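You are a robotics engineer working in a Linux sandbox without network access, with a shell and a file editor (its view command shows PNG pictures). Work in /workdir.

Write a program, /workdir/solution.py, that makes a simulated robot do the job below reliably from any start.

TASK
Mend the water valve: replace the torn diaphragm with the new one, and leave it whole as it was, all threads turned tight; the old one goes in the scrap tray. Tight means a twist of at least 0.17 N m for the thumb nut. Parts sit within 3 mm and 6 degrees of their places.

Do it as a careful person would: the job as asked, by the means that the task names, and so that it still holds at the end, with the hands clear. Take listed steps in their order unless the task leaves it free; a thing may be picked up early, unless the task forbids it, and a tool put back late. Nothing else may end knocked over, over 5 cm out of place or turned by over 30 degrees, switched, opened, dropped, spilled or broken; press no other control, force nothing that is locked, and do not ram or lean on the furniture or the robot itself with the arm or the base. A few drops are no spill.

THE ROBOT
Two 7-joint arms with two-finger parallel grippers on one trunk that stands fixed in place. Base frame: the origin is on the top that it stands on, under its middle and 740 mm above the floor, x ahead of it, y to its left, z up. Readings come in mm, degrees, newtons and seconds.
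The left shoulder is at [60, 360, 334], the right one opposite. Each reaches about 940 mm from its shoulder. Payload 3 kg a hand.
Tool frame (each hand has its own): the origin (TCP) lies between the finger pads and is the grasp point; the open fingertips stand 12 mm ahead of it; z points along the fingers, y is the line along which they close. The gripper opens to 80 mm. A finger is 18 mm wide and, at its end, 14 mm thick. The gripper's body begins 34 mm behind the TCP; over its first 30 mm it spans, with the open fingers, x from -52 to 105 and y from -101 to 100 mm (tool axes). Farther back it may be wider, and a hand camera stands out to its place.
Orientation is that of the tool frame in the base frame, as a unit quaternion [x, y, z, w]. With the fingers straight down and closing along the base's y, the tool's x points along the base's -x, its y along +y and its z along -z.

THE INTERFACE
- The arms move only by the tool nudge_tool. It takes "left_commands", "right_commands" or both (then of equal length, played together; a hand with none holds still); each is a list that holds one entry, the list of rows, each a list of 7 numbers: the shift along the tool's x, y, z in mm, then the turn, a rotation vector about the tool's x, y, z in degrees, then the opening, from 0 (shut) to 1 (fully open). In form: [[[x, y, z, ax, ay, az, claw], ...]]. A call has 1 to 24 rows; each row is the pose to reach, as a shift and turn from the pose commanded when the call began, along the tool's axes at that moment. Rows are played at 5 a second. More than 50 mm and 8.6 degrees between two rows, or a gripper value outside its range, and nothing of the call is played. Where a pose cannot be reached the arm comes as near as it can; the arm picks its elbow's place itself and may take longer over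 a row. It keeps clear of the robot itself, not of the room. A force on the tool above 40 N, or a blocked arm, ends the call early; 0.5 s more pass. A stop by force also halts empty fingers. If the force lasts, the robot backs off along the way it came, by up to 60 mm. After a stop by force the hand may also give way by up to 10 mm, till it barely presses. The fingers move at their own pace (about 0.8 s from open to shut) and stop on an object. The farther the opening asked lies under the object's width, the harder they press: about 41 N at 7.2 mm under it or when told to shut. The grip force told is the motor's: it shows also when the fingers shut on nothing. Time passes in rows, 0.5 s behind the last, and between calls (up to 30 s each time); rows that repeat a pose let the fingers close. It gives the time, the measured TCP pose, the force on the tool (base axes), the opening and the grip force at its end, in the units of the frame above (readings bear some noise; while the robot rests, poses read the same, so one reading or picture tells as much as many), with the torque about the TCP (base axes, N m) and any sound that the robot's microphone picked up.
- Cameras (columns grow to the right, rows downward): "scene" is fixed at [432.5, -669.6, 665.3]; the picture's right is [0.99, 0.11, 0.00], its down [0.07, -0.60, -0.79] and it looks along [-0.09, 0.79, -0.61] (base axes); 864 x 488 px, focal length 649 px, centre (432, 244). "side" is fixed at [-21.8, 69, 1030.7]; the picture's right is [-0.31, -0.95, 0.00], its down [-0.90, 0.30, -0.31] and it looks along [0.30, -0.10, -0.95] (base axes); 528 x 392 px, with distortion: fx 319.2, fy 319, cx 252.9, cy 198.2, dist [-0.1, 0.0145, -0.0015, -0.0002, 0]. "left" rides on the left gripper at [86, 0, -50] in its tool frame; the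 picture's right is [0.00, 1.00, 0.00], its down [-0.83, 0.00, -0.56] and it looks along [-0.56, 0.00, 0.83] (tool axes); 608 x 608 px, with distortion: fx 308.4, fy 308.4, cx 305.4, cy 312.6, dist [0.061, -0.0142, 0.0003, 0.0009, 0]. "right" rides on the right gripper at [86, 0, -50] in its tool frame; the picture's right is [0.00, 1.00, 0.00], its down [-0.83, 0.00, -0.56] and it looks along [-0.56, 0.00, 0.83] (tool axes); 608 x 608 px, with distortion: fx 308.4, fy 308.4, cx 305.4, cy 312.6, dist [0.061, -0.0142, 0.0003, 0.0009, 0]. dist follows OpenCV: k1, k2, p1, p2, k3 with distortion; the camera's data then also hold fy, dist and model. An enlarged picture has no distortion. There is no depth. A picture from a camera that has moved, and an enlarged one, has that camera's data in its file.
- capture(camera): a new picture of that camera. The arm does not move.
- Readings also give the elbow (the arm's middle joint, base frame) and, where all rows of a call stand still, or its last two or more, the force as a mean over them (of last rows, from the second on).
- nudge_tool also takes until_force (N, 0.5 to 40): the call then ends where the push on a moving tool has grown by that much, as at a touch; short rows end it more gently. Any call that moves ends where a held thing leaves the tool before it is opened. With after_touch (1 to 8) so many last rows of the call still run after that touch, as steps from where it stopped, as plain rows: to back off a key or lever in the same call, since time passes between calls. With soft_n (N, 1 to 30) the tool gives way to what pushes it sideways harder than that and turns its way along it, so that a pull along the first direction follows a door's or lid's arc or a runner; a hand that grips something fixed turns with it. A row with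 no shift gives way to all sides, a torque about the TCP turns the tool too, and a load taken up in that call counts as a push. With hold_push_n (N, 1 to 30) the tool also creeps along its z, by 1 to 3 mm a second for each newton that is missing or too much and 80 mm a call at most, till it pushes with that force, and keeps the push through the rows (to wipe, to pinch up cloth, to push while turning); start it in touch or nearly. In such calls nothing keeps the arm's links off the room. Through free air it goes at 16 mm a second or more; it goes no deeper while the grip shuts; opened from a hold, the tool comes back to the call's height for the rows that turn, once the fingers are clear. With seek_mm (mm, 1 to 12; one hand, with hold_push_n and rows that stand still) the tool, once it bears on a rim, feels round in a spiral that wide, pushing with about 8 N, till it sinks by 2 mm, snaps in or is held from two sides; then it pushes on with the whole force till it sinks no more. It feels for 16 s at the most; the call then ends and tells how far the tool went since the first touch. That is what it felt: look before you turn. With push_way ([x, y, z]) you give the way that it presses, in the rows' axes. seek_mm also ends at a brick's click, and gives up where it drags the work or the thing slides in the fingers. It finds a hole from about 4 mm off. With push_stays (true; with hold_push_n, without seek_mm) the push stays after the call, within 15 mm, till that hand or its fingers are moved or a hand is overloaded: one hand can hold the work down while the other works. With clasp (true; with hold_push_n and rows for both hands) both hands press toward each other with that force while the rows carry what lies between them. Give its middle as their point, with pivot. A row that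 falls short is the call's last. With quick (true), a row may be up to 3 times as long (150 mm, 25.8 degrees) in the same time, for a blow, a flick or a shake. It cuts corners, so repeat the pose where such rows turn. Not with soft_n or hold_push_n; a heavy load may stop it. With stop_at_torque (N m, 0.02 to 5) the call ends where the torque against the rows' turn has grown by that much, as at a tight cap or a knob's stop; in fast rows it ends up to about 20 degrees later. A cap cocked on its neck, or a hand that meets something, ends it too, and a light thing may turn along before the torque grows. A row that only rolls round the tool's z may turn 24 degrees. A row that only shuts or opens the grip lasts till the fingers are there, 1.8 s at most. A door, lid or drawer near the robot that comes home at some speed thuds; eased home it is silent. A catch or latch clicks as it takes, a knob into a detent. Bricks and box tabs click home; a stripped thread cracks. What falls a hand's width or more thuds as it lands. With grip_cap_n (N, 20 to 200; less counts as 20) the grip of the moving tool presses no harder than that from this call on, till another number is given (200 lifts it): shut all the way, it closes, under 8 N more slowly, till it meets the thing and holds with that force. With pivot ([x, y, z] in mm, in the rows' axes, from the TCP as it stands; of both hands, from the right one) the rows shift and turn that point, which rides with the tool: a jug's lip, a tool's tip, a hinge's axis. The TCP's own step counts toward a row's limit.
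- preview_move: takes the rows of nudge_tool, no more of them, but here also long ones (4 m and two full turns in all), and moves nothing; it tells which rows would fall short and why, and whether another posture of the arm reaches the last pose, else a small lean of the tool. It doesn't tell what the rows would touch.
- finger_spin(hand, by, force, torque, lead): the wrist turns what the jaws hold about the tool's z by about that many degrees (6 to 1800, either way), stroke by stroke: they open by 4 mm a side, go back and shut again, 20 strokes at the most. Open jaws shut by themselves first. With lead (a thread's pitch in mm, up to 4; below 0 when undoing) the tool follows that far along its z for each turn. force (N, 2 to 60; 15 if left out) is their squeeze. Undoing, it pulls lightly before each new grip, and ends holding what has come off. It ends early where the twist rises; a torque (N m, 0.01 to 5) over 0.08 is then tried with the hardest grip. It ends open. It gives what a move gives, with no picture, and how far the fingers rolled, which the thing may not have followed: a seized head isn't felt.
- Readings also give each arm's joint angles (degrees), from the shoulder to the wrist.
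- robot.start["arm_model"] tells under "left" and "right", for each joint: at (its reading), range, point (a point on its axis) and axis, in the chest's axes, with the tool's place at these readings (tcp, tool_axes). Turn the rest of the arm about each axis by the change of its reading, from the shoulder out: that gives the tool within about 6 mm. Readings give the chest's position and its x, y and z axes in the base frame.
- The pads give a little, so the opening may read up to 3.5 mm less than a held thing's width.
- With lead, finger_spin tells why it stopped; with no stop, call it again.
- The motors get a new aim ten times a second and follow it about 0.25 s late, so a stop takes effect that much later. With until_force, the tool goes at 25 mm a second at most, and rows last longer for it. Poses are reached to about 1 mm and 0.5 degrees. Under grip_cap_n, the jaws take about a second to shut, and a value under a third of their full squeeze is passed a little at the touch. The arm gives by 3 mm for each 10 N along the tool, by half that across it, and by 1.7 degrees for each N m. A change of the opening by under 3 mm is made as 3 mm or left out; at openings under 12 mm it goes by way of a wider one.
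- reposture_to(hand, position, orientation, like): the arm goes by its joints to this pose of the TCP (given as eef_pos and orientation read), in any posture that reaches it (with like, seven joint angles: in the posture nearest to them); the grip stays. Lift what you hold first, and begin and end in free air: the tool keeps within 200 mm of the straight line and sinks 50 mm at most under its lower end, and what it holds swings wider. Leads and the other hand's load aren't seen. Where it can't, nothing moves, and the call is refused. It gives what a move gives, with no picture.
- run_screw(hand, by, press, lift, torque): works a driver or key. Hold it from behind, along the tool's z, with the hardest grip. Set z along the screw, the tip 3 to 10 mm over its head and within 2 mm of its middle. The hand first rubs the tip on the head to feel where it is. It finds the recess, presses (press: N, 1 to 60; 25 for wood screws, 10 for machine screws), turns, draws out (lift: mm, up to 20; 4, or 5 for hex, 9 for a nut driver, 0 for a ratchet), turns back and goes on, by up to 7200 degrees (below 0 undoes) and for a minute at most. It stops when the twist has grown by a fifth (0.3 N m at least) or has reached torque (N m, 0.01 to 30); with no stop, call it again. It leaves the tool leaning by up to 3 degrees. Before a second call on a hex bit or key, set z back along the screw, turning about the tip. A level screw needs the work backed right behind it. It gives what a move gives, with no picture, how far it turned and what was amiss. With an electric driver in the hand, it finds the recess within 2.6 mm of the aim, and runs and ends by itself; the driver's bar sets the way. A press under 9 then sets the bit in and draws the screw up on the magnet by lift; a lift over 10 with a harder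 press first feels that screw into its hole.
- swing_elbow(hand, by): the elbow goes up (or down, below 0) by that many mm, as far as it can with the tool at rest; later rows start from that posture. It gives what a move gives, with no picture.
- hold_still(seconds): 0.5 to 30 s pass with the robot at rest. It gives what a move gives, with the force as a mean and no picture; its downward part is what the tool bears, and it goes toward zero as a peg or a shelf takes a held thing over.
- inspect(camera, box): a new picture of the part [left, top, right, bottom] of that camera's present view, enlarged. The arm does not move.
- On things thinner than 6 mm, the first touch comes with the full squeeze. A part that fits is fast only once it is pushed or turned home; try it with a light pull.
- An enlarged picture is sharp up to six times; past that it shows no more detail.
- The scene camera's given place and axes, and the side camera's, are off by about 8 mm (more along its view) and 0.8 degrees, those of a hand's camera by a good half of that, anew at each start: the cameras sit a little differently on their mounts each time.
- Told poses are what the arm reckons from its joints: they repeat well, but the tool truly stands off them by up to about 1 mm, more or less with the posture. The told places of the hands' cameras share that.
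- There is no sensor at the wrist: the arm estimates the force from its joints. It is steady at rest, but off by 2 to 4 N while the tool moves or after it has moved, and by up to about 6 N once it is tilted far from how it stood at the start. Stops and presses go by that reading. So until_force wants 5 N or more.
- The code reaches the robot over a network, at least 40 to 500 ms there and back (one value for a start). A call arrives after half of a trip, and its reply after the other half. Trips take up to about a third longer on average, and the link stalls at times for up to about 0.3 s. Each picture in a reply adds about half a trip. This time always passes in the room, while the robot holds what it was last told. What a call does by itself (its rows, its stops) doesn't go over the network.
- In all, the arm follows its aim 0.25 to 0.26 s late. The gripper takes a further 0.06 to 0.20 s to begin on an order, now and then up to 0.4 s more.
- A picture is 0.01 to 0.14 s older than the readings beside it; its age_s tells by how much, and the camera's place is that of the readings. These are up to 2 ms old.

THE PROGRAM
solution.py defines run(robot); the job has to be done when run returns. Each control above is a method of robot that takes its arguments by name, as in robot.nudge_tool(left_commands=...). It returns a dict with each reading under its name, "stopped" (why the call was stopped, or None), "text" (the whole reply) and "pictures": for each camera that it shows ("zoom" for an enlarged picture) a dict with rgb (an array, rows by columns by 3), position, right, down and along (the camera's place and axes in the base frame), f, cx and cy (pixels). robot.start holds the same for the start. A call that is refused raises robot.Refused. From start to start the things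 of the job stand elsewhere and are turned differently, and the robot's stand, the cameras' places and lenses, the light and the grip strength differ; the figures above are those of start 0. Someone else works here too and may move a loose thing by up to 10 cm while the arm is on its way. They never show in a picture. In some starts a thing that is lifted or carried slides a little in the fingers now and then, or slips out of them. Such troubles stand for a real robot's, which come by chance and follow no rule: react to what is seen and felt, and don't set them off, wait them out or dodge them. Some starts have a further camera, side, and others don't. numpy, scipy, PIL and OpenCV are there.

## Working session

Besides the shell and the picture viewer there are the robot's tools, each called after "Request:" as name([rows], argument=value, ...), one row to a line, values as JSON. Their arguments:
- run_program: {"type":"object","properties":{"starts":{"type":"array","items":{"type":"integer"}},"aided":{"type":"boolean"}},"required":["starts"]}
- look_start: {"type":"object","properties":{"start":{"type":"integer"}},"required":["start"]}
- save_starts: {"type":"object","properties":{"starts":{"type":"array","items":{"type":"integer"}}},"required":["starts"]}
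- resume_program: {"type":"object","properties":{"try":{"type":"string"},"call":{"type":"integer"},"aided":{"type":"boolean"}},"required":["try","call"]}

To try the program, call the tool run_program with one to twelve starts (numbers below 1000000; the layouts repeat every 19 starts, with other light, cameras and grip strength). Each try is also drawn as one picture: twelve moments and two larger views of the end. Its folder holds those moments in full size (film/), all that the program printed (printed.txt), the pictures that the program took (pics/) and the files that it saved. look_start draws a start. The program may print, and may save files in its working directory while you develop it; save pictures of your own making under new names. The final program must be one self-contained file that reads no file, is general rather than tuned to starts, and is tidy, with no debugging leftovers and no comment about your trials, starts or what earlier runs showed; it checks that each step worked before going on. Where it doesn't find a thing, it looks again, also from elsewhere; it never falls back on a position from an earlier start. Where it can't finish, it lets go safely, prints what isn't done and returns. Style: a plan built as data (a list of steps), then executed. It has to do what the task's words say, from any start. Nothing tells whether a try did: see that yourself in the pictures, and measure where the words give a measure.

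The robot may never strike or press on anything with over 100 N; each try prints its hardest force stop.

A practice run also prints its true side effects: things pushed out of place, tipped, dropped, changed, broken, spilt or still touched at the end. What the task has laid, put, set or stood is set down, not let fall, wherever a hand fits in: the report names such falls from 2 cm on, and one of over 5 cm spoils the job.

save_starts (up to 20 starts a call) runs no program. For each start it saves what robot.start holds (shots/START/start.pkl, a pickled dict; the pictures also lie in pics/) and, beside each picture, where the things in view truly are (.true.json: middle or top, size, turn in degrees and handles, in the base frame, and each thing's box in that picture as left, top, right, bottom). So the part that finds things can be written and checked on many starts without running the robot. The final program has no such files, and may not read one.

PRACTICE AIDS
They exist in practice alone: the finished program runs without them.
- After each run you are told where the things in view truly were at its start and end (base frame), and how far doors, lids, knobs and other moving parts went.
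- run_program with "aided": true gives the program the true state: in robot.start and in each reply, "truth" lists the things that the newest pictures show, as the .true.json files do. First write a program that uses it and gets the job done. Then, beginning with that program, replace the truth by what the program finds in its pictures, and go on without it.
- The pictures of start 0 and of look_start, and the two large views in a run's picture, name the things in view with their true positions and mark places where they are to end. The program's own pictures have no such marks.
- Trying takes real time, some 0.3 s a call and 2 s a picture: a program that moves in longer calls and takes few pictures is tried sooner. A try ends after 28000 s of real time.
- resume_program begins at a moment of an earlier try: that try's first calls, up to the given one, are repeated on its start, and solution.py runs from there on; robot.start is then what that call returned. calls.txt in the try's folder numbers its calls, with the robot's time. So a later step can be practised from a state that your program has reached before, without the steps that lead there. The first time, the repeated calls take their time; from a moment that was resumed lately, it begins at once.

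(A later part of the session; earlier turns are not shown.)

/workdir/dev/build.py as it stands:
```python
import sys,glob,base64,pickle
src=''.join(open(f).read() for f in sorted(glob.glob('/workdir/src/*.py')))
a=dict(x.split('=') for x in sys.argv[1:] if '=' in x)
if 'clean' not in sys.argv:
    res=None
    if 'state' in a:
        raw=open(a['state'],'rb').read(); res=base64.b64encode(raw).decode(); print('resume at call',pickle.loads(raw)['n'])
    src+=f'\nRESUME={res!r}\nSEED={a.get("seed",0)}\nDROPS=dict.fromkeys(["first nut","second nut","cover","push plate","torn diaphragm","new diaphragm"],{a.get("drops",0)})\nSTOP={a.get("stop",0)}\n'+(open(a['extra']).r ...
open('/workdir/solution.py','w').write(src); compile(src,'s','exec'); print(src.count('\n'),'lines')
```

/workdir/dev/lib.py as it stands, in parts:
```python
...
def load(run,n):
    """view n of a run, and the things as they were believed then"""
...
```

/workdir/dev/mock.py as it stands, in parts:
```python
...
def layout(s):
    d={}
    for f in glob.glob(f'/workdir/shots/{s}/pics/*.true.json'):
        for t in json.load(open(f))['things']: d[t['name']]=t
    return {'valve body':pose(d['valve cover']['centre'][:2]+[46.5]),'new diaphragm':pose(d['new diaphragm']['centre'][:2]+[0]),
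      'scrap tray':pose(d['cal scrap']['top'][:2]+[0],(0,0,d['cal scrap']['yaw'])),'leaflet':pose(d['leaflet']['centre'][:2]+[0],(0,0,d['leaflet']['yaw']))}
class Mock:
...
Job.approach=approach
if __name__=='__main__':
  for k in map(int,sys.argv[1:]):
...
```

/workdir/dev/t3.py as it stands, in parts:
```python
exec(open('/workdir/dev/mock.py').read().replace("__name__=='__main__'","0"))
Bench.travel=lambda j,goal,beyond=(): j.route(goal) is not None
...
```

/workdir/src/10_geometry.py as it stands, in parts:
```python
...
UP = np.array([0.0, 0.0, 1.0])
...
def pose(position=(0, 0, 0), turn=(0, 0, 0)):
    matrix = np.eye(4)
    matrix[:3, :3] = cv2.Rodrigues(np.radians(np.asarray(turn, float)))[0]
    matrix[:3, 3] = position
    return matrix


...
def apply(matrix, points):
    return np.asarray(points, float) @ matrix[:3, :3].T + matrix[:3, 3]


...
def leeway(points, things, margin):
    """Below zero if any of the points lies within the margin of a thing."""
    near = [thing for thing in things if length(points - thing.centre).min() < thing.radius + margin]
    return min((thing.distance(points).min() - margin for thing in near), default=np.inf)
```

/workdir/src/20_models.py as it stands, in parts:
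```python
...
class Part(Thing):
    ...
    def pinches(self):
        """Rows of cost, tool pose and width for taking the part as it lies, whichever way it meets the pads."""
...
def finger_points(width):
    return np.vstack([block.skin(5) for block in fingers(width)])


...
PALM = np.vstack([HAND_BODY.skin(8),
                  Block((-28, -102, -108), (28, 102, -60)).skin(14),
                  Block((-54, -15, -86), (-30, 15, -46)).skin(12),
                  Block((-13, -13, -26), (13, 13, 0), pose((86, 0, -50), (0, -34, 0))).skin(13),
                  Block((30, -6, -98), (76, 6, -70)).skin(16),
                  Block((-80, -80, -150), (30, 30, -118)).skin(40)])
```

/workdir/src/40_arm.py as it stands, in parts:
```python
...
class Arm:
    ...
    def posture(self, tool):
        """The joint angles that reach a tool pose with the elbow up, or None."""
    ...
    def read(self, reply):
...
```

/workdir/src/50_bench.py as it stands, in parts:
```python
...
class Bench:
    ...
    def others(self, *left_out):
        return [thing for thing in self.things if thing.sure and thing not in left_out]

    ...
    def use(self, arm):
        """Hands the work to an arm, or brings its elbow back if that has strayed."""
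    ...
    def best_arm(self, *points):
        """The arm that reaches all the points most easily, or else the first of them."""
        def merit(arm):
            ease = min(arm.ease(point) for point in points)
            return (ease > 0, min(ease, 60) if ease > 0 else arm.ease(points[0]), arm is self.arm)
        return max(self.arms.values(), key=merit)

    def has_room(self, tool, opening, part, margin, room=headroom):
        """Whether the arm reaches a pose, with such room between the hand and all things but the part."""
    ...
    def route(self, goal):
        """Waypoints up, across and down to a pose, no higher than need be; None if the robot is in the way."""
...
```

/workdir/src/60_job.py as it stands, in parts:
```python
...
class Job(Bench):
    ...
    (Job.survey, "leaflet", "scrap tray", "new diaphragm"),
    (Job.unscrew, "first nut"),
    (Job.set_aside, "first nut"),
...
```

```bash
cd /workdir && (timeout 570 python dev/t3.py "push plate" 0 14 > /tmp/a.txt 2>&1 &  (timeout 280 python dev/t3.py "torn diaphragm" 1 14;timeout 280 python dev/t3.py "cover" 1 14) > /tmp/b.txt 2>&1; wait); cat /tmp/a.txt /tmp/b.txt | sed -E 's/  +/ /g; s/\. / /g; s/\.\]/]/g; s/valve //'
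```

```text
16 [-69 -33 -25] axis [-0.5 -0.1 -0.9] hold w48 lean 58 tcp [0 0 2] [0 0 1] 2s
12 [ 67 -12 -23] axis [ 0.1 0.1 -1 ] hold w48 lean 31 tcp [ 0 -0 2] [0 0 1] 2s
9 [ 47 85 -16] axis [-0.3 -0.1 -0.9] hold w48 lean 55 tcp [ 0 -0 2] [0 0 1] 1s
18 [-15 82 -19] axis [-0.5 0.8 -0.2] hold w48 lean 58 tcp [0 0 2] [0 0.34 0.94] 2s
17 [ 64 12 -21] axis [-0.8 0.2 -0.5] hold w48 lean 16 tcp [0 0 2] [0 0 1] 2s
0 [-63 -22 -18] axis [ 0.8 0.2 -0.6] hold w48 lean 15 tcp [-4 -0 1] [0 0 1] 2s
17 [ 78 -30 -19] axis [-0.9 -0.4 -0.2] hold w8 lean 26 tcp [-4 -7 41] [0 0 1] 3s
1 [ 14 -75 -6] axis [0.3 0.4 0.9] hold w8 lean 32 tcp [-0 0 40] [ 0 -0.34 0.94] 1s
6 [ 61 26 -16] axis [-0.1 -1 -0.2] hold w48 lean 44 tcp [-2 3 3] [0 0 1] 2s
13 [ 62 -66 -4] axis [-0.7 0.3 0.7] hold w8 lean 28 tcp [-0 -1 44] [0 0 1] 2s
18 [ 33 -54 -6] axis [0.2 0.3 0.9] hold w8 lean 21 tcp [-0 -0 40] [ 0.3 -0.17 0.94] 2s
2 [-40 46 -3] axis [-0.3 -0.7 0.7] hold w8 lean 22 tcp [ 0 4 47] [0 0 1] 2s
3 [ -4 -70 -18] axis [ 0.5 0.3 -0.8] hold w48 lean 26 tcp [ 7 2 -2] [ 0 -0.34 0.94] 2s
9 [ 2 -69 -7] axis [-0.3 0 1 ] hold w8 lean 18 tcp [ 0 0 40] [ 0.32 -0.56 0.77] 2s
Counter({'hold': 14})
8 [-12 66 -31] axis [ 0.1 -0.1 -1 ] hold w65 lean 21 tcp [ 0 -2 -5] [0.34 0.93 0.17] 3s
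9 [ 73 3 -12] axis [-0.2 0.7 -0.6] hold w65 lean 41 tcp [ 1 1 -5] [0 0 1] 3s
5 [-72 6 -6] axis [-0.9 -0.2 -0.4] hold w65 lean 18 tcp [-2 -3 2] [0 0 1] 1s
2 [-61 27 -2] axis [ 0 -0.9 0.3] hold w65 lean 20 tcp [7 2 6] [0 0 1] 1s
14 [ 44 -41 -5] axis [ 1 -0.2 0 ] hold w65 lean 36 tcp [2 3 5] [0 0 1] 1s
7 [ 76 52 -16] axis [0.5 0.7 0.6] hold w65 lean 42 tcp [-0 0 2] [0 0 1] 1s
15 [-56 43 -13] axis [-0.1 -0.5 0.9] hold w14 lean 29 tcp [-0 -0 18] [0 0 1] 1s
6 [ 48 -47 -21] axis [ 0.1 -0.2 1 ] hold w14 lean 12 tcp [-0 -0 18] [ 0.32 -0.56 0.77] 1s
2 [ 69 62 -38] axis [-0.1 0 -1 ] hold w65 lean 31 tcp [ 2 -3 -5] [0 0 1] 1s
5 [-75 -42 -9] axis [-0.6 -0.8 0.1] hold w65 lean 14 tcp [ 1 -4 3] [0 0 1] 2s
11 [ -4 74 -25] axis [-0.3 0 -0.9] hold w65 lean 22 tcp [ 4 -1 -4] [-0.33 0.8 0.5 ] 2s
14 [-43 -67 -9] axis [ 0.1 -0.7 0.7] hold w14 lean 43 tcp [ 0 0 18] [0 0 1] 1s
1 [78 -5 -9] axis [ 0.6 -0.8 0 ] hold w14 lean 55 tcp [ 0 -5 22] [0 0 1] 1s
6 [ 43 -51 -20] axis [-0.2 -0.5 -0.8] hold w65 lean 28 tcp [ 2 -1 -5] [ 0 -0.64 0.77] 2s
Counter({'hold': 14})
8 [ 47 -62 -16] axis [-0.5 0.2 -0.8] pinch w23 lean 0 tcp [-0 52 3] [0 0 1] 2s
9 [-3 79 15] axis [-0.9 -0.3 -0.4] pinch w19 lean 0 tcp [ 0 52 2] [0 0 1] 2s
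15 [-49 -22 11] axis [-0.7 -0.5 0.6] hold w22 lean 53 tcp [ 0 -0 35] [0 0 1] 2s
8 [-33 -80 -6] axis [-0.2 0.2 1 ] hold w22 lean 17 tcp [ 0 0 35] [ 0.33 -0.8 0.5 ] 2s
15 [ 29 -69 8] axis [-0.6 0.7 -0.5] pinch w19 lean 0 tcp [-0 51 2] [0 0 1] 2s
14 [-70 -58 -26] axis [-0.1 0.1 -1 ] pinch w24 lean 0 tcp [-0 52 3] [0 0 1] 3s
17 [51 63 4] axis [ 0.2 -1 0 ] hold w22 lean 15 tcp [-8 2 35] [0.3 0.17 0.94] 3s
2 [-22 89 -5] axis [-0.1 -0.4 0.9] hold w22 lean 22 tcp [ 0 -0 35] [0.3 0.17 0.94] 2s
11 [33 93 27] axis [0.9 0.2 0.3] hold w22 lean 58 tcp [-0 1 39] [0 0 1] 1s
15 [-67 -82 15] axis [ 0.6 -0.3 0.8] hold w22 lean 39 tcp [-0 0 35] [0 0 1] 1s
3 [ 67 -53 19] axis [-0.7 -0.7 0.2] hold w22 lean 57 tcp [ 2 -2 42] [0 0 1] 1s
15 [-77 -58 -3] axis [-0 0.3 0.9] hold w22 lean 18 tcp [ 0 0 35] [ 0 -0.34 0.94] 2s
3 [ 49 -57 8] axis [-0.2 0.9 -0.3] hold w22 lean 30 tcp [ 6 -6 35] [0 0 1] 2s
14 [78 -5 17] axis [ 0.6 -0.8 0 ] hold w22 lean 47 tcp [ 2 -3 37] [0 0 1] 1s
Counter({'hold': 10, 'pinch': 4})
```

```bash
cd /workdir && cat > dev/t4.py <<'E'
exec(open('/workdir/dev/mock.py').read().replace("__name__=='__main__'","0"))
import collections
for k,c,ax in ((5,(74,1,-27),(-.8,-.6,0)),(11,(-76,-3,-34.5),(-.707,-.707,0))):
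    L=layout(k); M=Mock(k); OUT=[]; j=Job(M); N={t.name:t for t in j.things}
    for n,p in L.items(): N[n].pose,N[n].sure=p,True
    j.frame.pose,j.frame.sure=pose(j.body.pose[:3,3]*(1,1,0)),True
    for p in j.parts[:5]: p.pose,p.sure=j.body.pose@pose(p.seat),True
    part=N['first nut']; part.pose=j.body.pose@pose(c,90*np.cross(UP,ax))@pose(-part.middle); j.use(j.best_arm(part.centre)); print(k,part.centre,j.arm.name,L['leaflet'][:3,3])
    R=collections.defaultdict(collections.Counter)
    for cost,tool,w in part.pinches():
        tips,palm=apply(tool,finger_points(w+5)),apply(tool,PALM); why=[]
        if tips[:,2].min()<1.5 or palm[:,2].min()<5: continue
        why=['T'+o.name[:7] for o in j.others(part) if leeway(tips,[o],1.5)<0]+['P'+o.name[:7] for o in j.others(part)+[j.trunk] if leeway(palm,[o],4)<0]
        if not why: why=['ik'] if j.arm.posture(tool) is None else ['wrist'] if not j.has_room(tool,w+5,part,4,leeway) else ['hover'] if not j.has_room(tool@pose(-40*UP),w+5,None,4) else ['route'] if j.route(tool@pose(-40*UP)) is None else ['OK']
        R[round(np.degrees(np.arctan2(-tool[0,1],tool[1,1])))][why[0]]+=1
    for y in sorted(R): print(' ',y,dict(R[y]))
E
python dev/t4.py
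```

```text
5 [304.   50.   19.5] right [406. 162.   0.]
  -165 {'Tleaflet': 32, "Tvalve's": 6, 'Tvalve b': 20, 'Pleaflet': 8}
  -150 {"Tvalve's": 16, 'Tleaflet': 8, 'Tvalve b': 44}
  -135 {"Tvalve's": 11, 'Tleaflet': 3, 'Tvalve b': 52}
  -120 {'Tvalve b': 62}
  -105 {'Tvalve b': 55}
  -90 {'Tvalve b': 65}
  -75 {'Tvalve b': 71}
  -60 {'Tvalve b': 72}
  -45 {'Tvalve b': 72}
  -30 {'Tvalve b': 38, "Tvalve's": 22, 'Tleaflet': 11}
  -15 {'Tleaflet': 31, "Tvalve's": 30, 'Pleaflet': 6}
  0 {'Tleaflet': 20, 'Pvalve b': 7, 'Pleaflet': 18, 'Pcover': 1, "Tvalve's": 10}
  15 {'Tleaflet': 29, "Tvalve's": 8, 'Tvalve b': 18, 'Pleaflet': 7}
  30 {"Tvalve's": 18, 'Tleaflet': 9, 'Tvalve b': 36}
  45 {'Tvalve b': 45, "Tvalve's": 13, 'Tleaflet': 3}
  60 {'Tvalve b': 57}
  75 {'Tvalve b': 57}
  90 {'Tvalve b': 68}
  105 {'Tvalve b': 72}
  120 {'Tvalve b': 72}
  135 {'Tvalve b': 72}
  150 {"Tvalve's": 18, 'Tleaflet': 11, 'Tvalve b': 40}
  165 {"Tvalve's": 24, 'Tleaflet': 30, 'Tvalve b': 4, 'Pleaflet': 6}
  180 {'Tleaflet': 16, 'Pleaflet': 18, 'Pvalve b': 10, "Tvalve's": 10, 'Tvalve b': 1}
11 [154.  46.  12.] right [558.   6.   0.]
  -165 {"Tvalve's": 16, 'Pvalve b': 7, 'Pcover': 6, 'Ppush pl': 1, 'Probot': 6}
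  -150 {'Tvalve b': 5, "Tvalve's": 30, 'Probot': 4}
  -135 {'Tvalve b': 20, "Tvalve's": 18}
  -120 {'Tvalve b': 26, "Tvalve's": 13}
  -105 {'Tvalve b': 37}
  -90 {'Tvalve b': 33}
  -75 {'Tvalve b': 35}
  -60 {'Tvalve b': 39}
  -45 {'Tvalve b': 40}
  -30 {"Tvalve's": 24, 'Tvalve b': 16}
  -15 {"Tvalve's": 18, 'Tvalve b': 5, 'Probot': 3, 'Pcover': 7, 'ik': 2, 'Pvalve b': 4}
  0 {'Probot': 10, 'Pcover': 14, 'Pvalve b': 8, "Tvalve's": 1}
  15 {"Tvalve's": 17, 'Tvalve b': 1, 'Probot': 7, 'Pcover': 6, 'Pvalve b': 5}
  30 {"Tvalve's": 27, 'Tvalve b': 9, 'Probot': 1}
  45 {'Tvalve b': 21, "Tvalve's": 15}
  60 {'Tvalve b': 27, "Tvalve's": 10}
  75 {'Tvalve b': 36}
  90 {'Tvalve b': 34}
  105 {'Tvalve b': 38}
  120 {'Tvalve b': 39}
  135 {'Tvalve b': 40}
  150 {'Tvalve b': 10, "Tvalve's": 30}
  165 {"Tvalve's": 17, 'Tvalve b': 1, 'Probot': 6, 'Pvalve b': 7, 'Pcover': 6}
  180 {'Pvalve b': 12, 'Pcover': 12, 'Ppush pl': 2, 'Probot': 6}
```

```bash
cd /workdir && (python dev/mock.py 0 1 2 3 4 5 6 7 8 9 > /tmp/a.txt 2>&1 & python dev/mock.py 10 11 12 13 14 15 16 17 18 > /tmp/b.txt 2>&1; wait); cat /tmp/a.txt /tmp/b.txt | grep -v mended | cut -c1-60; grep -ohE '[a-z]+ ?:[^ ]+ (LEAN|SLOW)[0-9]+' /tmp/a.txt /tmp/b.txt | head; python dev/build.py drops=1
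```

```text
0 rows 2559 calls 303 cpu 13 gap 109 first:r(230,-3)y180 fir
1 rows 2516 calls 302 cpu 14 gap 127 first:r(280,47)y180 fir
2 rows 2655 calls 311 cpu 15 gap 128 first:r(280,-3)y180 fir
3 rows 2543 calls 303 cpu 14 gap 82 first:r(280,47)y180 firs
4 rows 2661 calls 308 cpu 14 gap 72 first:r(280,47)y-180 fir
5 rows 2737 calls 311 cpu 14 gap 36 first:r(230,-3)y180 firs
6 rows 2415 calls 294 cpu 14 gap 184 first:l(280,-153)y180 f
7 rows 2687 calls 313 cpu 14 gap 116 first:l(280,-103)y180 f
8 rows 2498 calls 301 cpu 14 gap 165 first:r(280,47)y180 fir
9 rows 2796 calls 319 cpu 15 gap 95 first:l(280,-53)y180 fir
10 rows 2761 calls 318 cpu 15 gap 80 first:l(280,-53)y180 fi
11 rows 2478 calls 299 cpu 15 gap 154 first:r(230,-3)y180 fi
12 rows 2634 calls 309 cpu 14 gap 95 first:l(280,-103)y180 f
13 rows 2601 calls 305 cpu 14 gap 99 first:l(280,-103)y180 f
14 rows 2811 calls 322 cpu 15 gap 114 first:l(280,-53)y180 f
15 rows 2559 calls 304 cpu 15 gap 112 first:l(280,-103)y180 
16 rows 2860 calls 324 cpu 15 gap 134 first:l(280,-53)y180 f
   !! unreachable left [260.48 -39.73  96.88] [ 39.51 147.45
17 rows 2502 calls 300 cpu 15 gap 47 first:l(280,-103)y180 f
18 rows 2817 calls 322 cpu 14 gap 60 first:l(280,-53)y180 fi
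d:r(151,239)y135 LEAN7
d:r(230,49)y180 LEAN7
d:r(113,212)y90 LEAN7
d:r(280,99)y180 LEAN7
d:r(116,102)y180 LEAN14
d:r(282,-1)y180 LEAN14
d:r(72,140)y-165 LEAN14
d:r(282,-1)y180 LEAN14
d:r(87,127)y-165 LEAN14
d:r(232,49)y-180 LEAN14
1683 lines
```

```bash
cd /workdir && cat /tmp/a.txt /tmp/b.txt | grep -E 'LEAN|unreach' | sed -E 's/rows.*torn :[^ ]+ (torn)/\1/; s/push :.*//' | cut -c1-300
```

```text
0 torn :l(247,-142)y-175 new d:r(151,239)y135 LEAN7 new d:r(230,49)y180 LEAN7 
1 torn :l(220,-168)y-175 new d:r(113,212)y90 LEAN7 new d:r(280,99)y180 LEAN7 
9 torn :l(180,-189)y-172 new d:r(116,102)y180 LEAN14 new d:r(282,-1)y180 LEAN14 
10 torn :l(243,-272)y180 new d:r(72,140)y-165 LEAN14 new d:r(282,-1)y180 LEAN14 
11 torn :l(257,-247)y179 new d:r(87,127)y-165 LEAN14 new d:r(232,49)y-180 LEAN14 
13 torn :l(324,-292)y178 new d:l(138,-41)y15 LEAN14 new d:l(278,-51)y180 LEAN14 
   !! unreachable left [260.48 -39.73  96.88] [ 39.51 147.45  -9.85]
17 torn :l(376,-255)y-179 new d:l(107,-22)y-165 LEAN28 new d:l(277,-49)y-30 LEAN28 
```

```bash
cd /workdir && for r in 009_start17 010_start17 010_start10 009_start13 009_start1; do echo $r; awk '/STEP 12/,/STEP 13/' runs/$r/printed.txt | grep -E 'until_force' | sed -E 's/.*-> //; s/ g .* q / /' | cut -c1-120; done
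```

```text
009_start17
010_start17
010_start10
[75.9, 137.0, 20.5] yaw -15.0 lean 48.8 w 24.7 [72, 34, 5, 128, 73, 49, 26]  right joints allow a turn about the tool's 
[75.7, 136.3, 32.8] yaw -14.9 lean 48.8 w 9.9 [72, 32, 5, 129, 72, 49, 27]  right joints allow a turn about the tool's z
[286.1, 0.4, 62.5] yaw -0.3 lean 48.9 w 9.9 [57, 30, -11, 124, 39, 72, 17] stopped in row 4 (right hand): the force on t
009_start13
009_start1
```

```bash
cd /workdir && python dev/build.py && cp -r src dev/src_015
```

```text
1683 lines
```

Request:
run_program(starts=[19,20,22,26,27,28,29,30,32,33,36,37], aided=true)

```text
start 19: the program ran to its end; ended at 1448 s after 831 calls; force stops 0; side effects: none; picture: runs/015_start19/film.png
truly, at the start (base frame, mm): new diaphragm middle [151.0, 239.0, 8.0], turned 88.0 degrees; push plate middle [230.0, 49.0, 70.0], turned -90.0 degrees; valve cover middle [230.0, 49.0, 65.0], turned -90.0 degrees; thumb nut middle [230.0, 101.0, 67.0], turned -90.0 degrees; thumb nut middle [230.0, -3.0, 66.0], turned -90.0 degrees; cal scrap top [247.0, -142.0, 4.0], turned -85.0 degrees; leaflet middle [501.0, 68.0, 133.0], turned -79.0 degrees
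truly, at the end (base frame, mm): new diaphragm middle [230.0, 49.0, 50.0], turned 135.0 degrees; push plate middle [230.0, 48.0, 70.0], turned -77.0 degrees; valve cover middle [230.0, 48.0, 65.0], turned -90.0 degrees; thumb nut middle [230.0, 101.0, 67.0], turned -56.0 degrees; thumb nut middle [230.0, -3.0, 66.0], turned -119.0 degrees; torn diaphragm middle [245.0, -142.0, 12.0], turned -86.0 degrees; cal scrap top [247.0, -141.0, 4.0], turned -85.0 degrees

start 20: the program ran to its end; ended at 1290 s after 599 calls; force stops 0; side effects: none; picture: runs/015_start20/film.png
truly, at the start (base frame, mm): new diaphragm middle [113.0, 212.0, 8.0], turned -49.0 degrees; push plate middle [280.0, 99.0, 70.0], turned -90.0 degrees; valve cover middle [280.0, 99.0, 65.0], turned -90.0 degrees; thumb nut middle [280.0, 151.0, 67.0], turned -90.0 degrees; thumb nut middle [280.0, 47.0, 66.0], turned -90.0 degrees; cal scrap top [220.0, -168.0, 4.0], turned -115.0 degrees; leaflet middle [589.0, 102.0, 133.0], turned -73.0 degrees; water valve body middle [280.0, 100.0, 35.0], turned -90.0 degrees; scrap tray middle [220.0, -168.0, 11.0], turned -115.0 degrees
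truly, at the end (base frame, mm): new diaphragm middle [280.0, 100.0, 50.0], turned -5.0 degrees; push plate middle [280.0, 100.0, 70.0], turned -88.0 degrees; valve cover middle [279.0, 100.0, 65.0], turned -91.0 degrees; thumb nut middle [280.0, 152.0, 67.0], turned -76.0 degrees; thumb nut middle [280.0, 48.0, 66.0], turned -124.0 degrees; torn diaphragm middle [219.0, -168.0, 12.0], turned -83.0 degrees; cal scrap top [220.0, -168.0, 4.0], turned -115.0 degrees

start 22: the program ran to its end; ended at 993 s after 535 calls; force stops 0; side effects: none; picture: runs/015_start22/film.png
truly, at the start (base frame, mm): new diaphragm middle [245.0, 291.0, 8.0], turned -10.0 degrees; push plate middle [280.0, 99.0, 70.0], turned -90.0 degrees; valve cover middle [280.0, 99.0, 65.0], turned -90.0 degrees; thumb nut middle [280.0, 151.0, 67.0], turned -90.0 degrees; thumb nut middle [280.0, 47.0, 66.0], turned -90.0 degrees; cal scrap top [195.0, -171.0, 4.0], turned -128.0 degrees; leaflet middle [553.0, 19.0, 133.0], turned -75.0 degrees; water valve body middle [280.0, 100.0, 35.0], turned -90.0 degrees
truly, at the end (base frame, mm): new diaphragm middle [279.0, 101.0, 50.0], turned -12.0 degrees; push plate middle [279.0, 102.0, 70.0], turned -90.0 degrees; valve cover middle [279.0, 102.0, 65.0], turned -90.0 degrees; thumb nut middle [280.0, 153.0, 66.0], turned -7.0 degrees; thumb nut middle [280.0, 49.0, 67.0], turned -125.0 degrees; torn diaphragm middle [195.0, -172.0, 12.0], turned -82.0 degrees; cal scrap top [196.0, -171.0, 4.0], turned -128.0 degrees

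start 26: the program ran to its end; ended at 1153 s after 552 calls; force stops 0; side effects: none; picture: runs/015_start26/film.png
truly, at the start (base frame, mm): new diaphragm middle [375.0, 160.0, 8.0], turned -87.0 degrees; push plate middle [280.0, -51.0, 70.0], turned -90.0 degrees; valve cover middle [280.0, -51.0, 65.0], turned -90.0 degrees; thumb nut middle [280.0, 1.0, 67.0], turned -90.0 degrees; thumb nut middle [280.0, -103.0, 66.0], turned -90.0 degrees; cal scrap top [250.0, -309.0, 4.0], turned -91.0 degrees; leaflet middle [563.0, -42.0, 133.0], turned -100.0 degrees; scrap tray middle [250.0, -309.0, 11.0], turned -91.0 degrees; water valve body middle [280.0, -50.0, 35.0], turned -90.0 degrees
truly, at the end (base frame, mm): new diaphragm middle [279.0, -50.0, 50.0], turned -87.0 degrees; push plate middle [280.0, -49.0, 70.0], turned -90.0 degrees; valve cover middle [280.0, -49.0, 65.0], turned -90.0 degrees; thumb nut middle [280.0, 3.0, 66.0], turned 148.0 degrees; thumb nut middle [280.0, -101.0, 67.0], turned 86.0 degrees; torn diaphragm middle [250.0, -310.0, 12.0], turned -90.0 degrees; cal scrap top [251.0, -310.0, 4.0], turned -91.0 degrees

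start 27: the program ran to its end; ended at 875 s after 484 calls; force stops 0; side effects: none; picture: runs/015_start27/film.png
truly, at the start (base frame, mm): new diaphragm middle [327.0, 279.0, 8.0], turned -45.0 degrees; push plate middle [280.0, 99.0, 70.0], turned -90.0 degrees; valve cover middle [280.0, 99.0, 65.0], turned -90.0 degrees; thumb nut middle [280.0, 151.0, 67.0], turned -90.0 degrees; thumb nut middle [280.0, 47.0, 66.0], turned -90.0 degrees; cal scrap top [182.0, -178.0, 4.0], turned -115.0 degrees; leaflet middle [603.0, 23.0, 133.0], turned -96.0 degrees; water valve body middle [280.0, 100.0, 35.0], turned -90.0 degrees
truly, at the end (base frame, mm): new diaphragm middle [280.0, 102.0, 50.0], turned -45.0 degrees; push plate middle [280.0, 103.0, 69.0], turned -91.0 degrees; valve cover middle [280.0, 102.0, 65.0], turned -90.0 degrees; thumb nut middle [280.0, 153.0, 66.0], turned -114.0 degrees; thumb nut middle [280.0, 49.0, 67.0], turned -123.0 degrees; torn diaphragm middle [181.0, -179.0, 12.0], turned -83.0 degrees; cal scrap top [182.0, -179.0, 4.0], turned -115.0 degrees

start 28: the program ran to its end; ended at 1373 s after 776 calls; force stops 0; side effects: none; picture: runs/015_start28/film.png
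truly, at the start (base frame, mm): new diaphragm middle [114.0, 102.0, 8.0], turned 137.0 degrees; push plate middle [280.0, -1.0, 70.0], turned -90.0 degrees; valve cover middle [280.0, -1.0, 65.0], turned -90.0 degrees; thumb nut middle [280.0, 51.0, 67.0], turned -90.0 degrees; thumb nut middle [280.0, -53.0, 66.0], turned -90.0 degrees; cal scrap top [180.0, -189.0, 4.0], turned -112.0 degrees; leaflet middle [541.0, 8.0, 133.0], turned -77.0 degrees; scrap tray middle [180.0, -189.0, 11.0], turned -112.0 degrees
truly, at the end (base frame, mm): new diaphragm middle [280.0, 0.0, 50.0], turned 137.0 degrees; push plate middle [280.0, 0.0, 70.0], turned -90.0 degrees; valve cover middle [280.0, 0.0, 65.0], turned -90.0 degrees; thumb nut middle [280.0, 51.0, 67.0], turned -119.0 degrees; thumb nut middle [280.0, -53.0, 66.0], turned 85.0 degrees; torn diaphragm middle [179.0, -189.0, 12.0], turned -81.0 degrees; cal scrap top [181.0, -189.0, 4.0], turned -112.0 degrees

start 29: the program ran to its end; ended at 1020 s after 578 calls; force stops 0; side effects: none; picture: runs/015_start29/film.png
truly, at the start (base frame, mm): new diaphragm middle [70.0, 139.0, 8.0], turned 53.0 degrees; push plate middle [280.0, -1.0, 70.0], turned -90.0 degrees; valve cover middle [280.0, -1.0, 65.0], turned -90.0 degrees; thumb nut middle [280.0, 51.0, 67.0], turned -90.0 degrees; thumb nut middle [280.0, -53.0, 66.0], turned -90.0 degrees; cal scrap top [243.0, -272.0, 4.0], turned -105.0 degrees; leaflet middle [543.0, 30.0, 133.0], turned -107.0 degrees; scrap tray middle [243.0, -272.0, 11.0], turned -105.0 degrees; water valve body middle [280.0, 0.0, 35.0], turned -90.0 degrees
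truly, at the end (base frame, mm): new diaphragm middle [280.0, -1.0, 50.0], turned 51.0 degrees; push plate middle [281.0, -1.0, 70.0], turned -90.0 degrees; valve cover middle [280.0, -1.0, 65.0], turned -90.0 degrees; thumb nut middle [280.0, 51.0, 67.0], turned -116.0 degrees; thumb nut middle [280.0, -53.0, 66.0], turned 80.0 degrees; torn diaphragm middle [242.0, -273.0, 12.0], turned -90.0 degrees; cal scrap top [243.0, -273.0, 4.0], turned -105.0 degrees

start 30: the program ran to its end; ended at 893 s after 509 calls; force stops 0; side effects: none; picture: runs/015_start30/film.png
truly, at the start (base frame, mm): new diaphragm middle [85.0, 126.0, 8.0], turned 40.0 degrees; valve cover middle [230.0, 49.0, 65.0], turned -90.0 degrees; thumb nut middle [230.0, 101.0, 67.0], turned -90.0 degrees; thumb nut middle [230.0, -3.0, 66.0], turned -90.0 degrees; cal scrap top [257.0, -247.0, 4.0], turned -61.0 degrees; leaflet middle [558.0, 6.0, 133.0], turned -82.0 degrees; scrap tray middle [257.0, -247.0, 11.0], turned -61.0 degrees; water valve body middle [230.0, 50.0, 35.0], turned -90.0 degrees
truly, at the end (base frame, mm): new diaphragm middle [229.0, 49.0, 50.0], turned 24.0 degrees; push plate middle [229.0, 48.0, 70.0], turned -91.0 degrees; valve cover middle [229.0, 49.0, 65.0], turned -90.0 degrees; thumb nut middle [230.0, 101.0, 67.0], turned -127.0 degrees; thumb nut middle [230.0, -3.0, 66.0], turned -119.0 degrees; torn diaphragm middle [256.0, -247.0, 12.0], turned -84.0 degrees; cal scrap top [257.0, -248.0, 4.0], turned -61.0 degrees

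start 32: the program ran to its end; ended at 1237 s after 688 calls; force stops 0; side effects: none; picture: runs/015_start32/film.png
truly, at the start (base frame, mm): new diaphragm middle [136.0, -42.0, 8.0], turned -135.0 degrees; push plate middle [280.0, -51.0, 70.0], turned -90.0 degrees; valve cover middle [280.0, -51.0, 65.0], turned -90.0 degrees; thumb nut middle [280.0, 1.0, 67.0], turned -90.0 degrees; thumb nut middle [280.0, -103.0, 66.0], turned -90.0 degrees; cal scrap top [324.0, -292.0, 4.0], turned -62.0 degrees; leaflet middle [540.0, 50.0, 133.0], turned -94.0 degrees; scrap tray middle [324.0, -292.0, 11.0], turned -62.0 degrees; water valve body middle [280.0, -50.0, 35.0], turned -90.0 degrees
truly, at the end (base frame, mm): new diaphragm middle [280.0, -49.0, 50.0], turned 27.0 degrees; push plate middle [280.0, -48.0, 70.0], turned -94.0 degrees; valve cover middle [280.0, -48.0, 65.0], turned -90.0 degrees; thumb nut middle [280.0, 3.0, 66.0], turned 10.0 degrees; thumb nut middle [280.0, -101.0, 67.0], turned -23.0 degrees; torn diaphragm middle [324.0, -292.0, 12.0], turned -92.0 degrees; cal scrap top [324.0, -292.0, 4.0], turned -62.0 degrees

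start 33: the program ran to its end; ended at 969 s after 538 calls; force stops 0; side effects: none; picture: runs/015_start33/film.png
truly, at the start (base frame, mm): new diaphragm middle [282.0, 280.0, 8.0], turned -30.0 degrees; valve cover middle [280.0, -1.0, 65.0], turned -90.0 degrees; thumb nut middle [280.0, 51.0, 67.0], turned -90.0 degrees; thumb nut middle [280.0, -53.0, 66.0], turned -90.0 degrees; cal scrap top [262.0, -253.0, 4.0], turned -67.0 degrees; leaflet middle [551.0, -55.0, 133.0], turned -102.0 degrees; scrap tray middle [262.0, -253.0, 11.0], turned -67.0 degrees
truly, at the end (base frame, mm): new diaphragm middle [280.0, -1.0, 50.0], turned -30.0 degrees; push plate middle [280.0, -1.0, 70.0], turned -90.0 degrees; valve cover middle [280.0, 0.0, 65.0], turned -90.0 degrees; thumb nut middle [280.0, 51.0, 67.0], turned -117.0 degrees; thumb nut middle [280.0, -53.0, 66.0], turned 68.0 degrees; torn diaphragm middle [262.0, -254.0, 12.0], turned -82.0 degrees; cal scrap top [263.0, -254.0, 4.0], turned -67.0 degrees

start 36: the program ran to its end; ended at 1071 s after 559 calls; force stops 0; side effects: none; picture: runs/015_start36/film.png
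truly, at the start (base frame, mm): new diaphragm middle [103.0, -23.0, 8.0], turned 102.0 degrees; push plate middle [280.0, -51.0, 70.0], turned -90.0 degrees; valve cover middle [280.0, -51.0, 65.0], turned -90.0 degrees; thumb nut middle [280.0, 1.0, 67.0], turned -90.0 degrees; thumb nut middle [280.0, -103.0, 66.0], turned -90.0 degrees; cal scrap top [376.0, -255.0, 4.0], turned -74.0 degrees; leaflet middle [466.0, 61.0, 133.0], turned -86.0 degrees; scrap tray middle [376.0, -255.0, 11.0], turned -74.0 degrees; water valve body middle [280.0, -50.0, 35.0], turned -90.0 degrees
truly, at the end (base frame, mm): new diaphragm middle [279.0, -51.0, 50.0], turned -123.0 degrees; push plate middle [279.0, -52.0, 70.0], turned -90.0 degrees; valve cover middle [280.0, -52.0, 65.0], turned -90.0 degrees; thumb nut middle [280.0, 1.0, 67.0], turned 149.0 degrees; thumb nut middle [280.0, -103.0, 66.0], turned 79.0 degrees; torn diaphragm middle [377.0, -255.0, 12.0], turned -88.0 degrees; cal scrap top [376.0, -256.0, 4.0], turned -74.0 degrees

start 37: the program ran to its end; ended at 1263 s after 575 calls; force stops 0; side effects: none; picture: runs/015_start37/film.png
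truly, at the start (base frame, mm): new diaphragm middle [241.0, 277.0, 8.0], turned 133.0 degrees; valve cover middle [280.0, -1.0, 65.0], turned -90.0 degrees; thumb nut middle [280.0, 51.0, 67.0], turned -90.0 degrees; thumb nut middle [280.0, -53.0, 66.0], turned -90.0 degrees; cal scrap top [235.0, -288.0, 4.0], turned -84.0 degrees; leaflet middle [483.0, -76.0, 133.0], turned -99.0 degrees; water valve body middle [280.0, 0.0, 35.0], turned -90.0 degrees
truly, at the end (base frame, mm): new diaphragm middle [279.0, -1.0, 50.0], turned 132.0 degrees; push plate middle [280.0, -2.0, 70.0], turned -90.0 degrees; valve cover middle [279.0, -2.0, 65.0], turned -90.0 degrees; thumb nut middle [280.0, 50.0, 67.0], turned -86.0 degrees; thumb nut middle [280.0, -54.0, 66.0], turned 80.0 degrees; torn diaphragm middle [234.0, -288.0, 12.0], turned -85.0 degrees; cal scrap top [236.0, -289.0, 4.0], turned -84.0 degrees
```

```bash
cd /workdir; dev/ev 015 '*' 150
```

```text
--- 015_start19
SCAN new diaphragm|[319, 323, 328]|[231, 361, 20]|130| -> [227 364 8] tilt 0 merit 0.84 truth ([227, 363, 8], 0) (23s)
fit new diaphragm: the new diaphragm has to be gripped anew
fit new diaphragm: the new diaphragm does not sit in its place
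fit first nut: the first nut does not sit in its place
The valve is mended.
END call 831 t 1448.1 wall 2496
--- 015_start20
tighten second nut: the second nut is not tight yet
tighten second nut: the second nut is not tight yet
tighten second nut: the second nut is not tight yet
tighten second nut: the second nut is not tight yet
The valve is mended.
END call 599 t 1290.2 wall 2278
--- 015_start22
tighten first nut: the first nut is not tight yet
The valve is mended.
END call 535 t 993.3 wall 1760
--- 015_start26
set aside first nut: the first nut slipped out of the fingers
SCAN first nut|[103, 106, 109]|[280, -180, 20]|130| -> [ 279 -182 14] tilt 0 merit 0.82 truth ([279, -181, 14], 0) (17s)
The valve is mended.
END call 552 t 1152.8 wall 1976
--- 015_start27
The valve is mended.
END call 484 t 874.6 wall 1662
--- 015_start28
tighten first nut: the first nut is not tight yet
SCAN scrap tray|[557, 560, 564]|[180, -189, 20]|130| -> [ 182 -190 11] tilt 0 merit 0.53 truth ([181, -189, 11], 0) (19s)
SCAN scrap tray|[568, 571, 574]|[182, -190, 11]|25| -> [ 181 -189 11] tilt 0 merit 0.43 truth ([181, -189, 11], 0) (14s)
SCAN scrap tray|[]|[130, -200, 20]|130| -> [ 130 -200 11] tilt 0 merit 00 truth ([181, -189, 11], 0) (9s)
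SCAN scrap tray|[]|[330, -200, 20]|130| -> [ 330 -200 11] tilt 0 merit 00 truth ([181, -189, 11], 0) (8s)
SCAN scrap tray|[617, 620, 623]|[130, 0, 20]|130| -> [ 203 -136 11] tilt 0 merit 0.22 truth ([181, -189, 11], 0) (25s)
SCAN scrap tray|[633, 637, 640]|[130, -400, 20]|130| -> [ 258 -290 11] tilt 0 merit 0.11 truth ([181, -189, 11], 0) (30s)
SCAN scrap tray|[643, 646, 649]|[330, 0, 20]|130| -> [ 200 -139 11] tilt 0 merit 0.19 truth ([181, -189, 11], 0) (17s)
SCAN scrap tray|[652, 655, 658]|[330, -400, 20]|130| -> [ 265 -271 11] tilt 0 merit 0.14 truth ([181, -189, 11], 0) (16s)
SCAN scrap tray|[669, 672, 675]|[530, -200, 20]|130| -> [402 -72 11] tilt 0 merit 00 truth ([181, -189, 11], 0) (29s)
SCAN scrap tray|[678, 682, 685]|[130, 200, 20]|130| -> [258 71 11] tilt 0 merit 02 truth ([181, -189, 11], 0) (17s)
SCAN scrap tray|[688, 691, 694]|[530, 0, 20]|130| -> [399 21 11] tilt 0 merit 02 truth ([181, -189, 11], 0) (16s)
solution.py:643: RuntimeWarning: overflow encountered in square
SCAN scrap tray|[697, 700, 703]|[530, -400, 20]|130| -> [ 402 -272 11] tilt 0 merit 00 truth None (15s)
SCAN scrap tray|[707, 710, 713]|[330, 200, 20]|130| -> [335 69 11] tilt 0 merit 03 truth None (18s)
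SCAN scrap tray|[724, 727, 730]|[530, 200, 20]|130| -> [402 72 11] tilt 0 merit 00 truth None (33s)
SCAN scrap tray|[739, 743, 746]|[130, 400, 20]|130| -> [258 528 11] tilt 0 merit 00 truth None (26s)
SCAN scrap tray|[750, 753, 756]|[330, 400, 20]|130| -> [444 528 11] tilt 0 merit 00 truth None (14s)
SCAN scrap tray|[765, 768, 771]|[530, 400, 20]|130| -> [580 528 11] tilt 0 merit 00 truth None (30s)
Stopped: the scrap tray was not found 
END call 776 t 1372.5 wall 2156
--- 015_start29
The valve is mended.
END call 578 t 1020.2 wall 1832
--- 015_start30
tighten first nut: the first nut is not tight yet
The valve is mended.
END call 509 t 893 wall 1633
--- 015_start32
fit first nut: the first nut does not sit in its place
fit first nut: the first nut does not sit in its place
fit second nut: the second nut is not where it was
SCAN second nut|[506, 509, 512]|[280, 84, 20]|130| -> [368 86 15] tilt 180 merit 0.84 truth ([368, 86, 14], 180) (26s)
fit second nut: the second nut slipped out of the fingers
SCAN second nut|[533, 536, 539]|[345, 125, 20]|130| -> [264 149 11] tilt 76 merit 0.81 truth ([264, 148, 11], 76) (31s)
The valve is mended.
END call 688 t 1236.7 wall 2094
--- 015_start33
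The valve is mended.
END call 538 t 969.2 wall 1726
--- 015_start36
fit cover: the cover slipped out of the fingers
SCAN cover|[298, 301, 304]|[160, -132, 20]|130| -> [ 158 -133 18] tilt 0 merit 0.76 truth ([157, -134, 19], 0) (16s)
tighten first nut: the first nut is not tight yet
SCAN scrap tray|[549, 552, 555]|[377, -255, 20]|130| -> [ 378 -255 11] tilt 0 merit 0.84 truth ([376, -256, 11], 0) (13s)
The valve is mended.
END call 559 t 1071 wall 1920
--- 015_start37
fit second nut: the second nut is not where it was
SCAN second nut|[421, 424, 427]|[280, 132, 20]|130| -> [359 192 11] tilt 75 merit 0.86 truth ([358, 193, 11], 75) (29s)
SCAN second nut|[447, 450, 453]|[360, 192, 20]|130| -> [364 192 14] tilt 0 merit 0.93 truth ([364, 192, 14], 0) (17s)
The valve is mended.
END call 575 t 1262.7 wall 2116
```

```bash
cd /workdir && dev/lb 015_start32 490 506 200; echo; dev/lb 015_start37 405 420 200; python - <<'E'
import pickle
for r in ('015_start32','015_start37'):
    last=None
    for e in pickle.load(open(f'runs/{r}/views.pkl','rb')):
        t=sorted((tuple(round(c) for c in x['centre']),x.get('tilt')) for x in e['truth'] or [] if x['name']=='thumb nut' and x['centre'][2]<20 and x['centre'][1]>0)
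        if t and t!=last: print(r,e['n'],t); last=t
E
```

```text
 #490 l n7 [0 0 0 0 0 -129.7 0.4] -> [280.7 -102.4 82.7] yaw -116.5 lean 0.3 w 35.4 F [1.2 -0.1 1.8] q [76 20 -11 135 9 25 -58]
 #491 finge l n1 [0] {'hand': 'left' 'by': 60 'force': 40 'torque': 0.3 'lead': 1.0} -> [280.5 -102.6 82.6] yaw -125.2 lean 0.3 w 35.6 F [-1.0 0.2 -0.1] q [73 20 -8 135 7 25 -66] the twist at the wris
 #492 l n3 [0 0 -40 0 0 0 0.4] -> [280.6 -102.1 122.7] yaw -125.3 lean 0.4 w 35.6 F [1.6 -0.3 0.3] q [73 15 -9 135 5 30 -64]
 see#493 valve body*: [281.31 -50.89 45.48] [-0.67 0.42 0.13] moved [-0.24 -2.13 -0.44] sup 0.34 view 0.97
 see#494 first nut: [ 280.5 -102.75 51.63] [ 0.79 -0.88 30.65] moved [-0.63 -0.63 -1.26] sup 0.83 view 1.00
== STEP 17 fit second nut call 494 t 841.5 wall 1498
 #496 l n13 [81.6 -59.8 -222.8 -0.1 0.3 -21.8 0.4] -> [280.4 0 344.7] yaw -103.8 lean 0.1 w 35.6 F [-0.2 -0.9 -0.5] q [69 -23 -9 140 -4 62 -42]
 #497 repos l n1 [0] {'hand': 'left'} -> [449.8 410.1 344.8] yaw -37.7 lean 0.2 w 35.6 F [1.3 -0.7 0.1] q [-6 -28 -1 145 0 63 -45] 
 #498 repos l n1 [0] {'hand': 'left'} -> [119.7 729.8 345.1] yaw 35.7 lean 0.3 w 35.6 F [1.5 0 1.3] q [-81 -31 0 147 0 64 -45] 
 #499 repos r n1 [0] {'hand': 'right'} -> [450.3 -409.8 345.3] yaw 37.4 lean 0.2 w 79.9 F [0.8 -0.8 1.7] q [-7 -28 0 144 0 63 -45] 
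 #500 repos r n1 [0] {'hand': 'right'} -> [279.5 0.1 345.1] yaw 103.6 lean 0.3 w 79.9 F [1.2 -1.0 0.0] q [58 -22 0 140 0 62 -45] 
 #502 r n15 [-81.4 -19.5 275.5 -0.2 -0.2 -46.5 1.0] -> [280.3 84.0 69.6] yaw 150.0 lean 0.2 w 79.9 F [-0.8 0.4 1.7] q [65 20 -2 138 2 22 -88]
 see#503 second nut: [288.68 90.05 -0. ] [ 0. 0. -74.87] moved [ 8.24 6.47 -0. ] sup 0.02 view 1.00
fit second nut: the second nut is not where it was
 #505 r n14 [-0.2 0.4 -130.4 -0.1 0.2 -58.6 1.0] -> [280.4 83.3 199.8] yaw -151.2 lean 0.1 w 79.9 F [0.3 0.1 0.4] q [61 2 3 137 0 40 -145]

 #405 l n7 [0 0 0 0 0 -128.4 0.4] -> [281.6 -53.1 81.4] yaw -119.9 lean 0.6 w 35.4 F [0.5 -0.6 -0.2] q [63 16 -1 143 0 22 -58]
 #406 finge l n1 [0] {'hand': 'left' 'by': 60 'force': 40 'torque': 0.3 'lead': 1.0} -> [279.7 -54.3 81.4] yaw -147.1 lean 0.9 w 36.7 F [0.3 0.9 -1.2] q [57 16 5 143 -5 22 -81] the twist at the wrist 
 #407 l n3 [0 0 -40 0 0 0 0.5] -> [280.3 -54.2 121.2] yaw -147.1 lean 0.9 w 36.7 F [-0.6 -0.3 -2.2] q [56 10 6 143 -3 28 -82]
 see#408 valve body*: [280.25 -1.04 46.46] [ 0.79 -0.22 0.49] moved [-0.2 -0.34 0.26] sup 0.53 view 0.91
 see#409 first nut: [280.99 -53.32 51.58] [ -0.19 -1.48 135.83] moved [-0.06 -0.23 -0.16] sup 0.83 view 1.00
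== STEP 17 fit second nut call 409 t 879.2 wall 1490
 #411 l n13 [31.8 -48.2 -222.9 -0.4 -0.9 -43.5 0.5] -> [279.4 -0.8 344.8] yaw -103.2 lean 0.1 w 36.7 F [3.9 -3.4 -0.6] q [50 -22 8 140 3 62 -47]
 #412 repos l n1 [0] {'hand': 'left'} -> [449.5 409.9 345.1] yaw -37.6 lean 0.1 w 36.7 F [0.2 -2.5 -1.5] q [-7 -28 -1 145 0 63 -45] 
 #413 repos l n1 [0] {'hand': 'left'} -> [119.4 730 345.2] yaw 36.0 lean 0.3 w 36.7 F [4.1 -1.7 -0.4] q [-81 -31 0 147 0 64 -45] 
 #414 repos r n1 [0] {'hand': 'right'} -> [450.2 -409.8 345.1] yaw 37.6 lean 0.2 w 32.5 F [0.2 -0.4 0.1] q [-7 -28 0 145 0 63 -45] 
 #415 repos r n1 [0] {'hand': 'right'} -> [279.8 0 345.3] yaw 103.2 lean 0.3 w 32.5 F [-1.2 1.2 0.6] q [59 -22 0 140 0 62 -44] 
 #417 r n15 [-129.6 -30.4 275.2 0.2 -0.3 -46.6 0.4] -> [278.6 133.1 69.7] yaw 150.2 lean 0.3 w 32.5 F [-0.8 0.9 0.3] q [65 25 1 129 0 26 -84]
 see#418 second nut: [272.27 123.91 0. ] [ -0. -0. -90.12] moved [-7.7 -7.7 0. ] sup 0.00 view 1.00
fit second nut: the second nut is not where it was
 #420 r n14 [1.5 0.2 -130.3 -0.3 0.1 -60.7 0.4] -> [280.3 131.3 199.9] yaw -149.1 lean 0.2 w 32.5 F [-1.1 -0.3 -0.2] q [57 9 9 129 -2 42 -144]
015_start32 141 [((280, 84, 14), 0)]
015_start32 506 [((368, 86, 14), 180)]
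015_start32 533 [((264, 148, 11), 76)]
015_start32 560 [((304, 109, 14), 0)]
015_start37 142 [((280, 132, 14), 0)]
015_start37 418 [((358, 194, 11), 75)]
015_start37 421 [((358, 193, 11), 75)]
015_start37 444 [((364, 192, 14), 0)]
```

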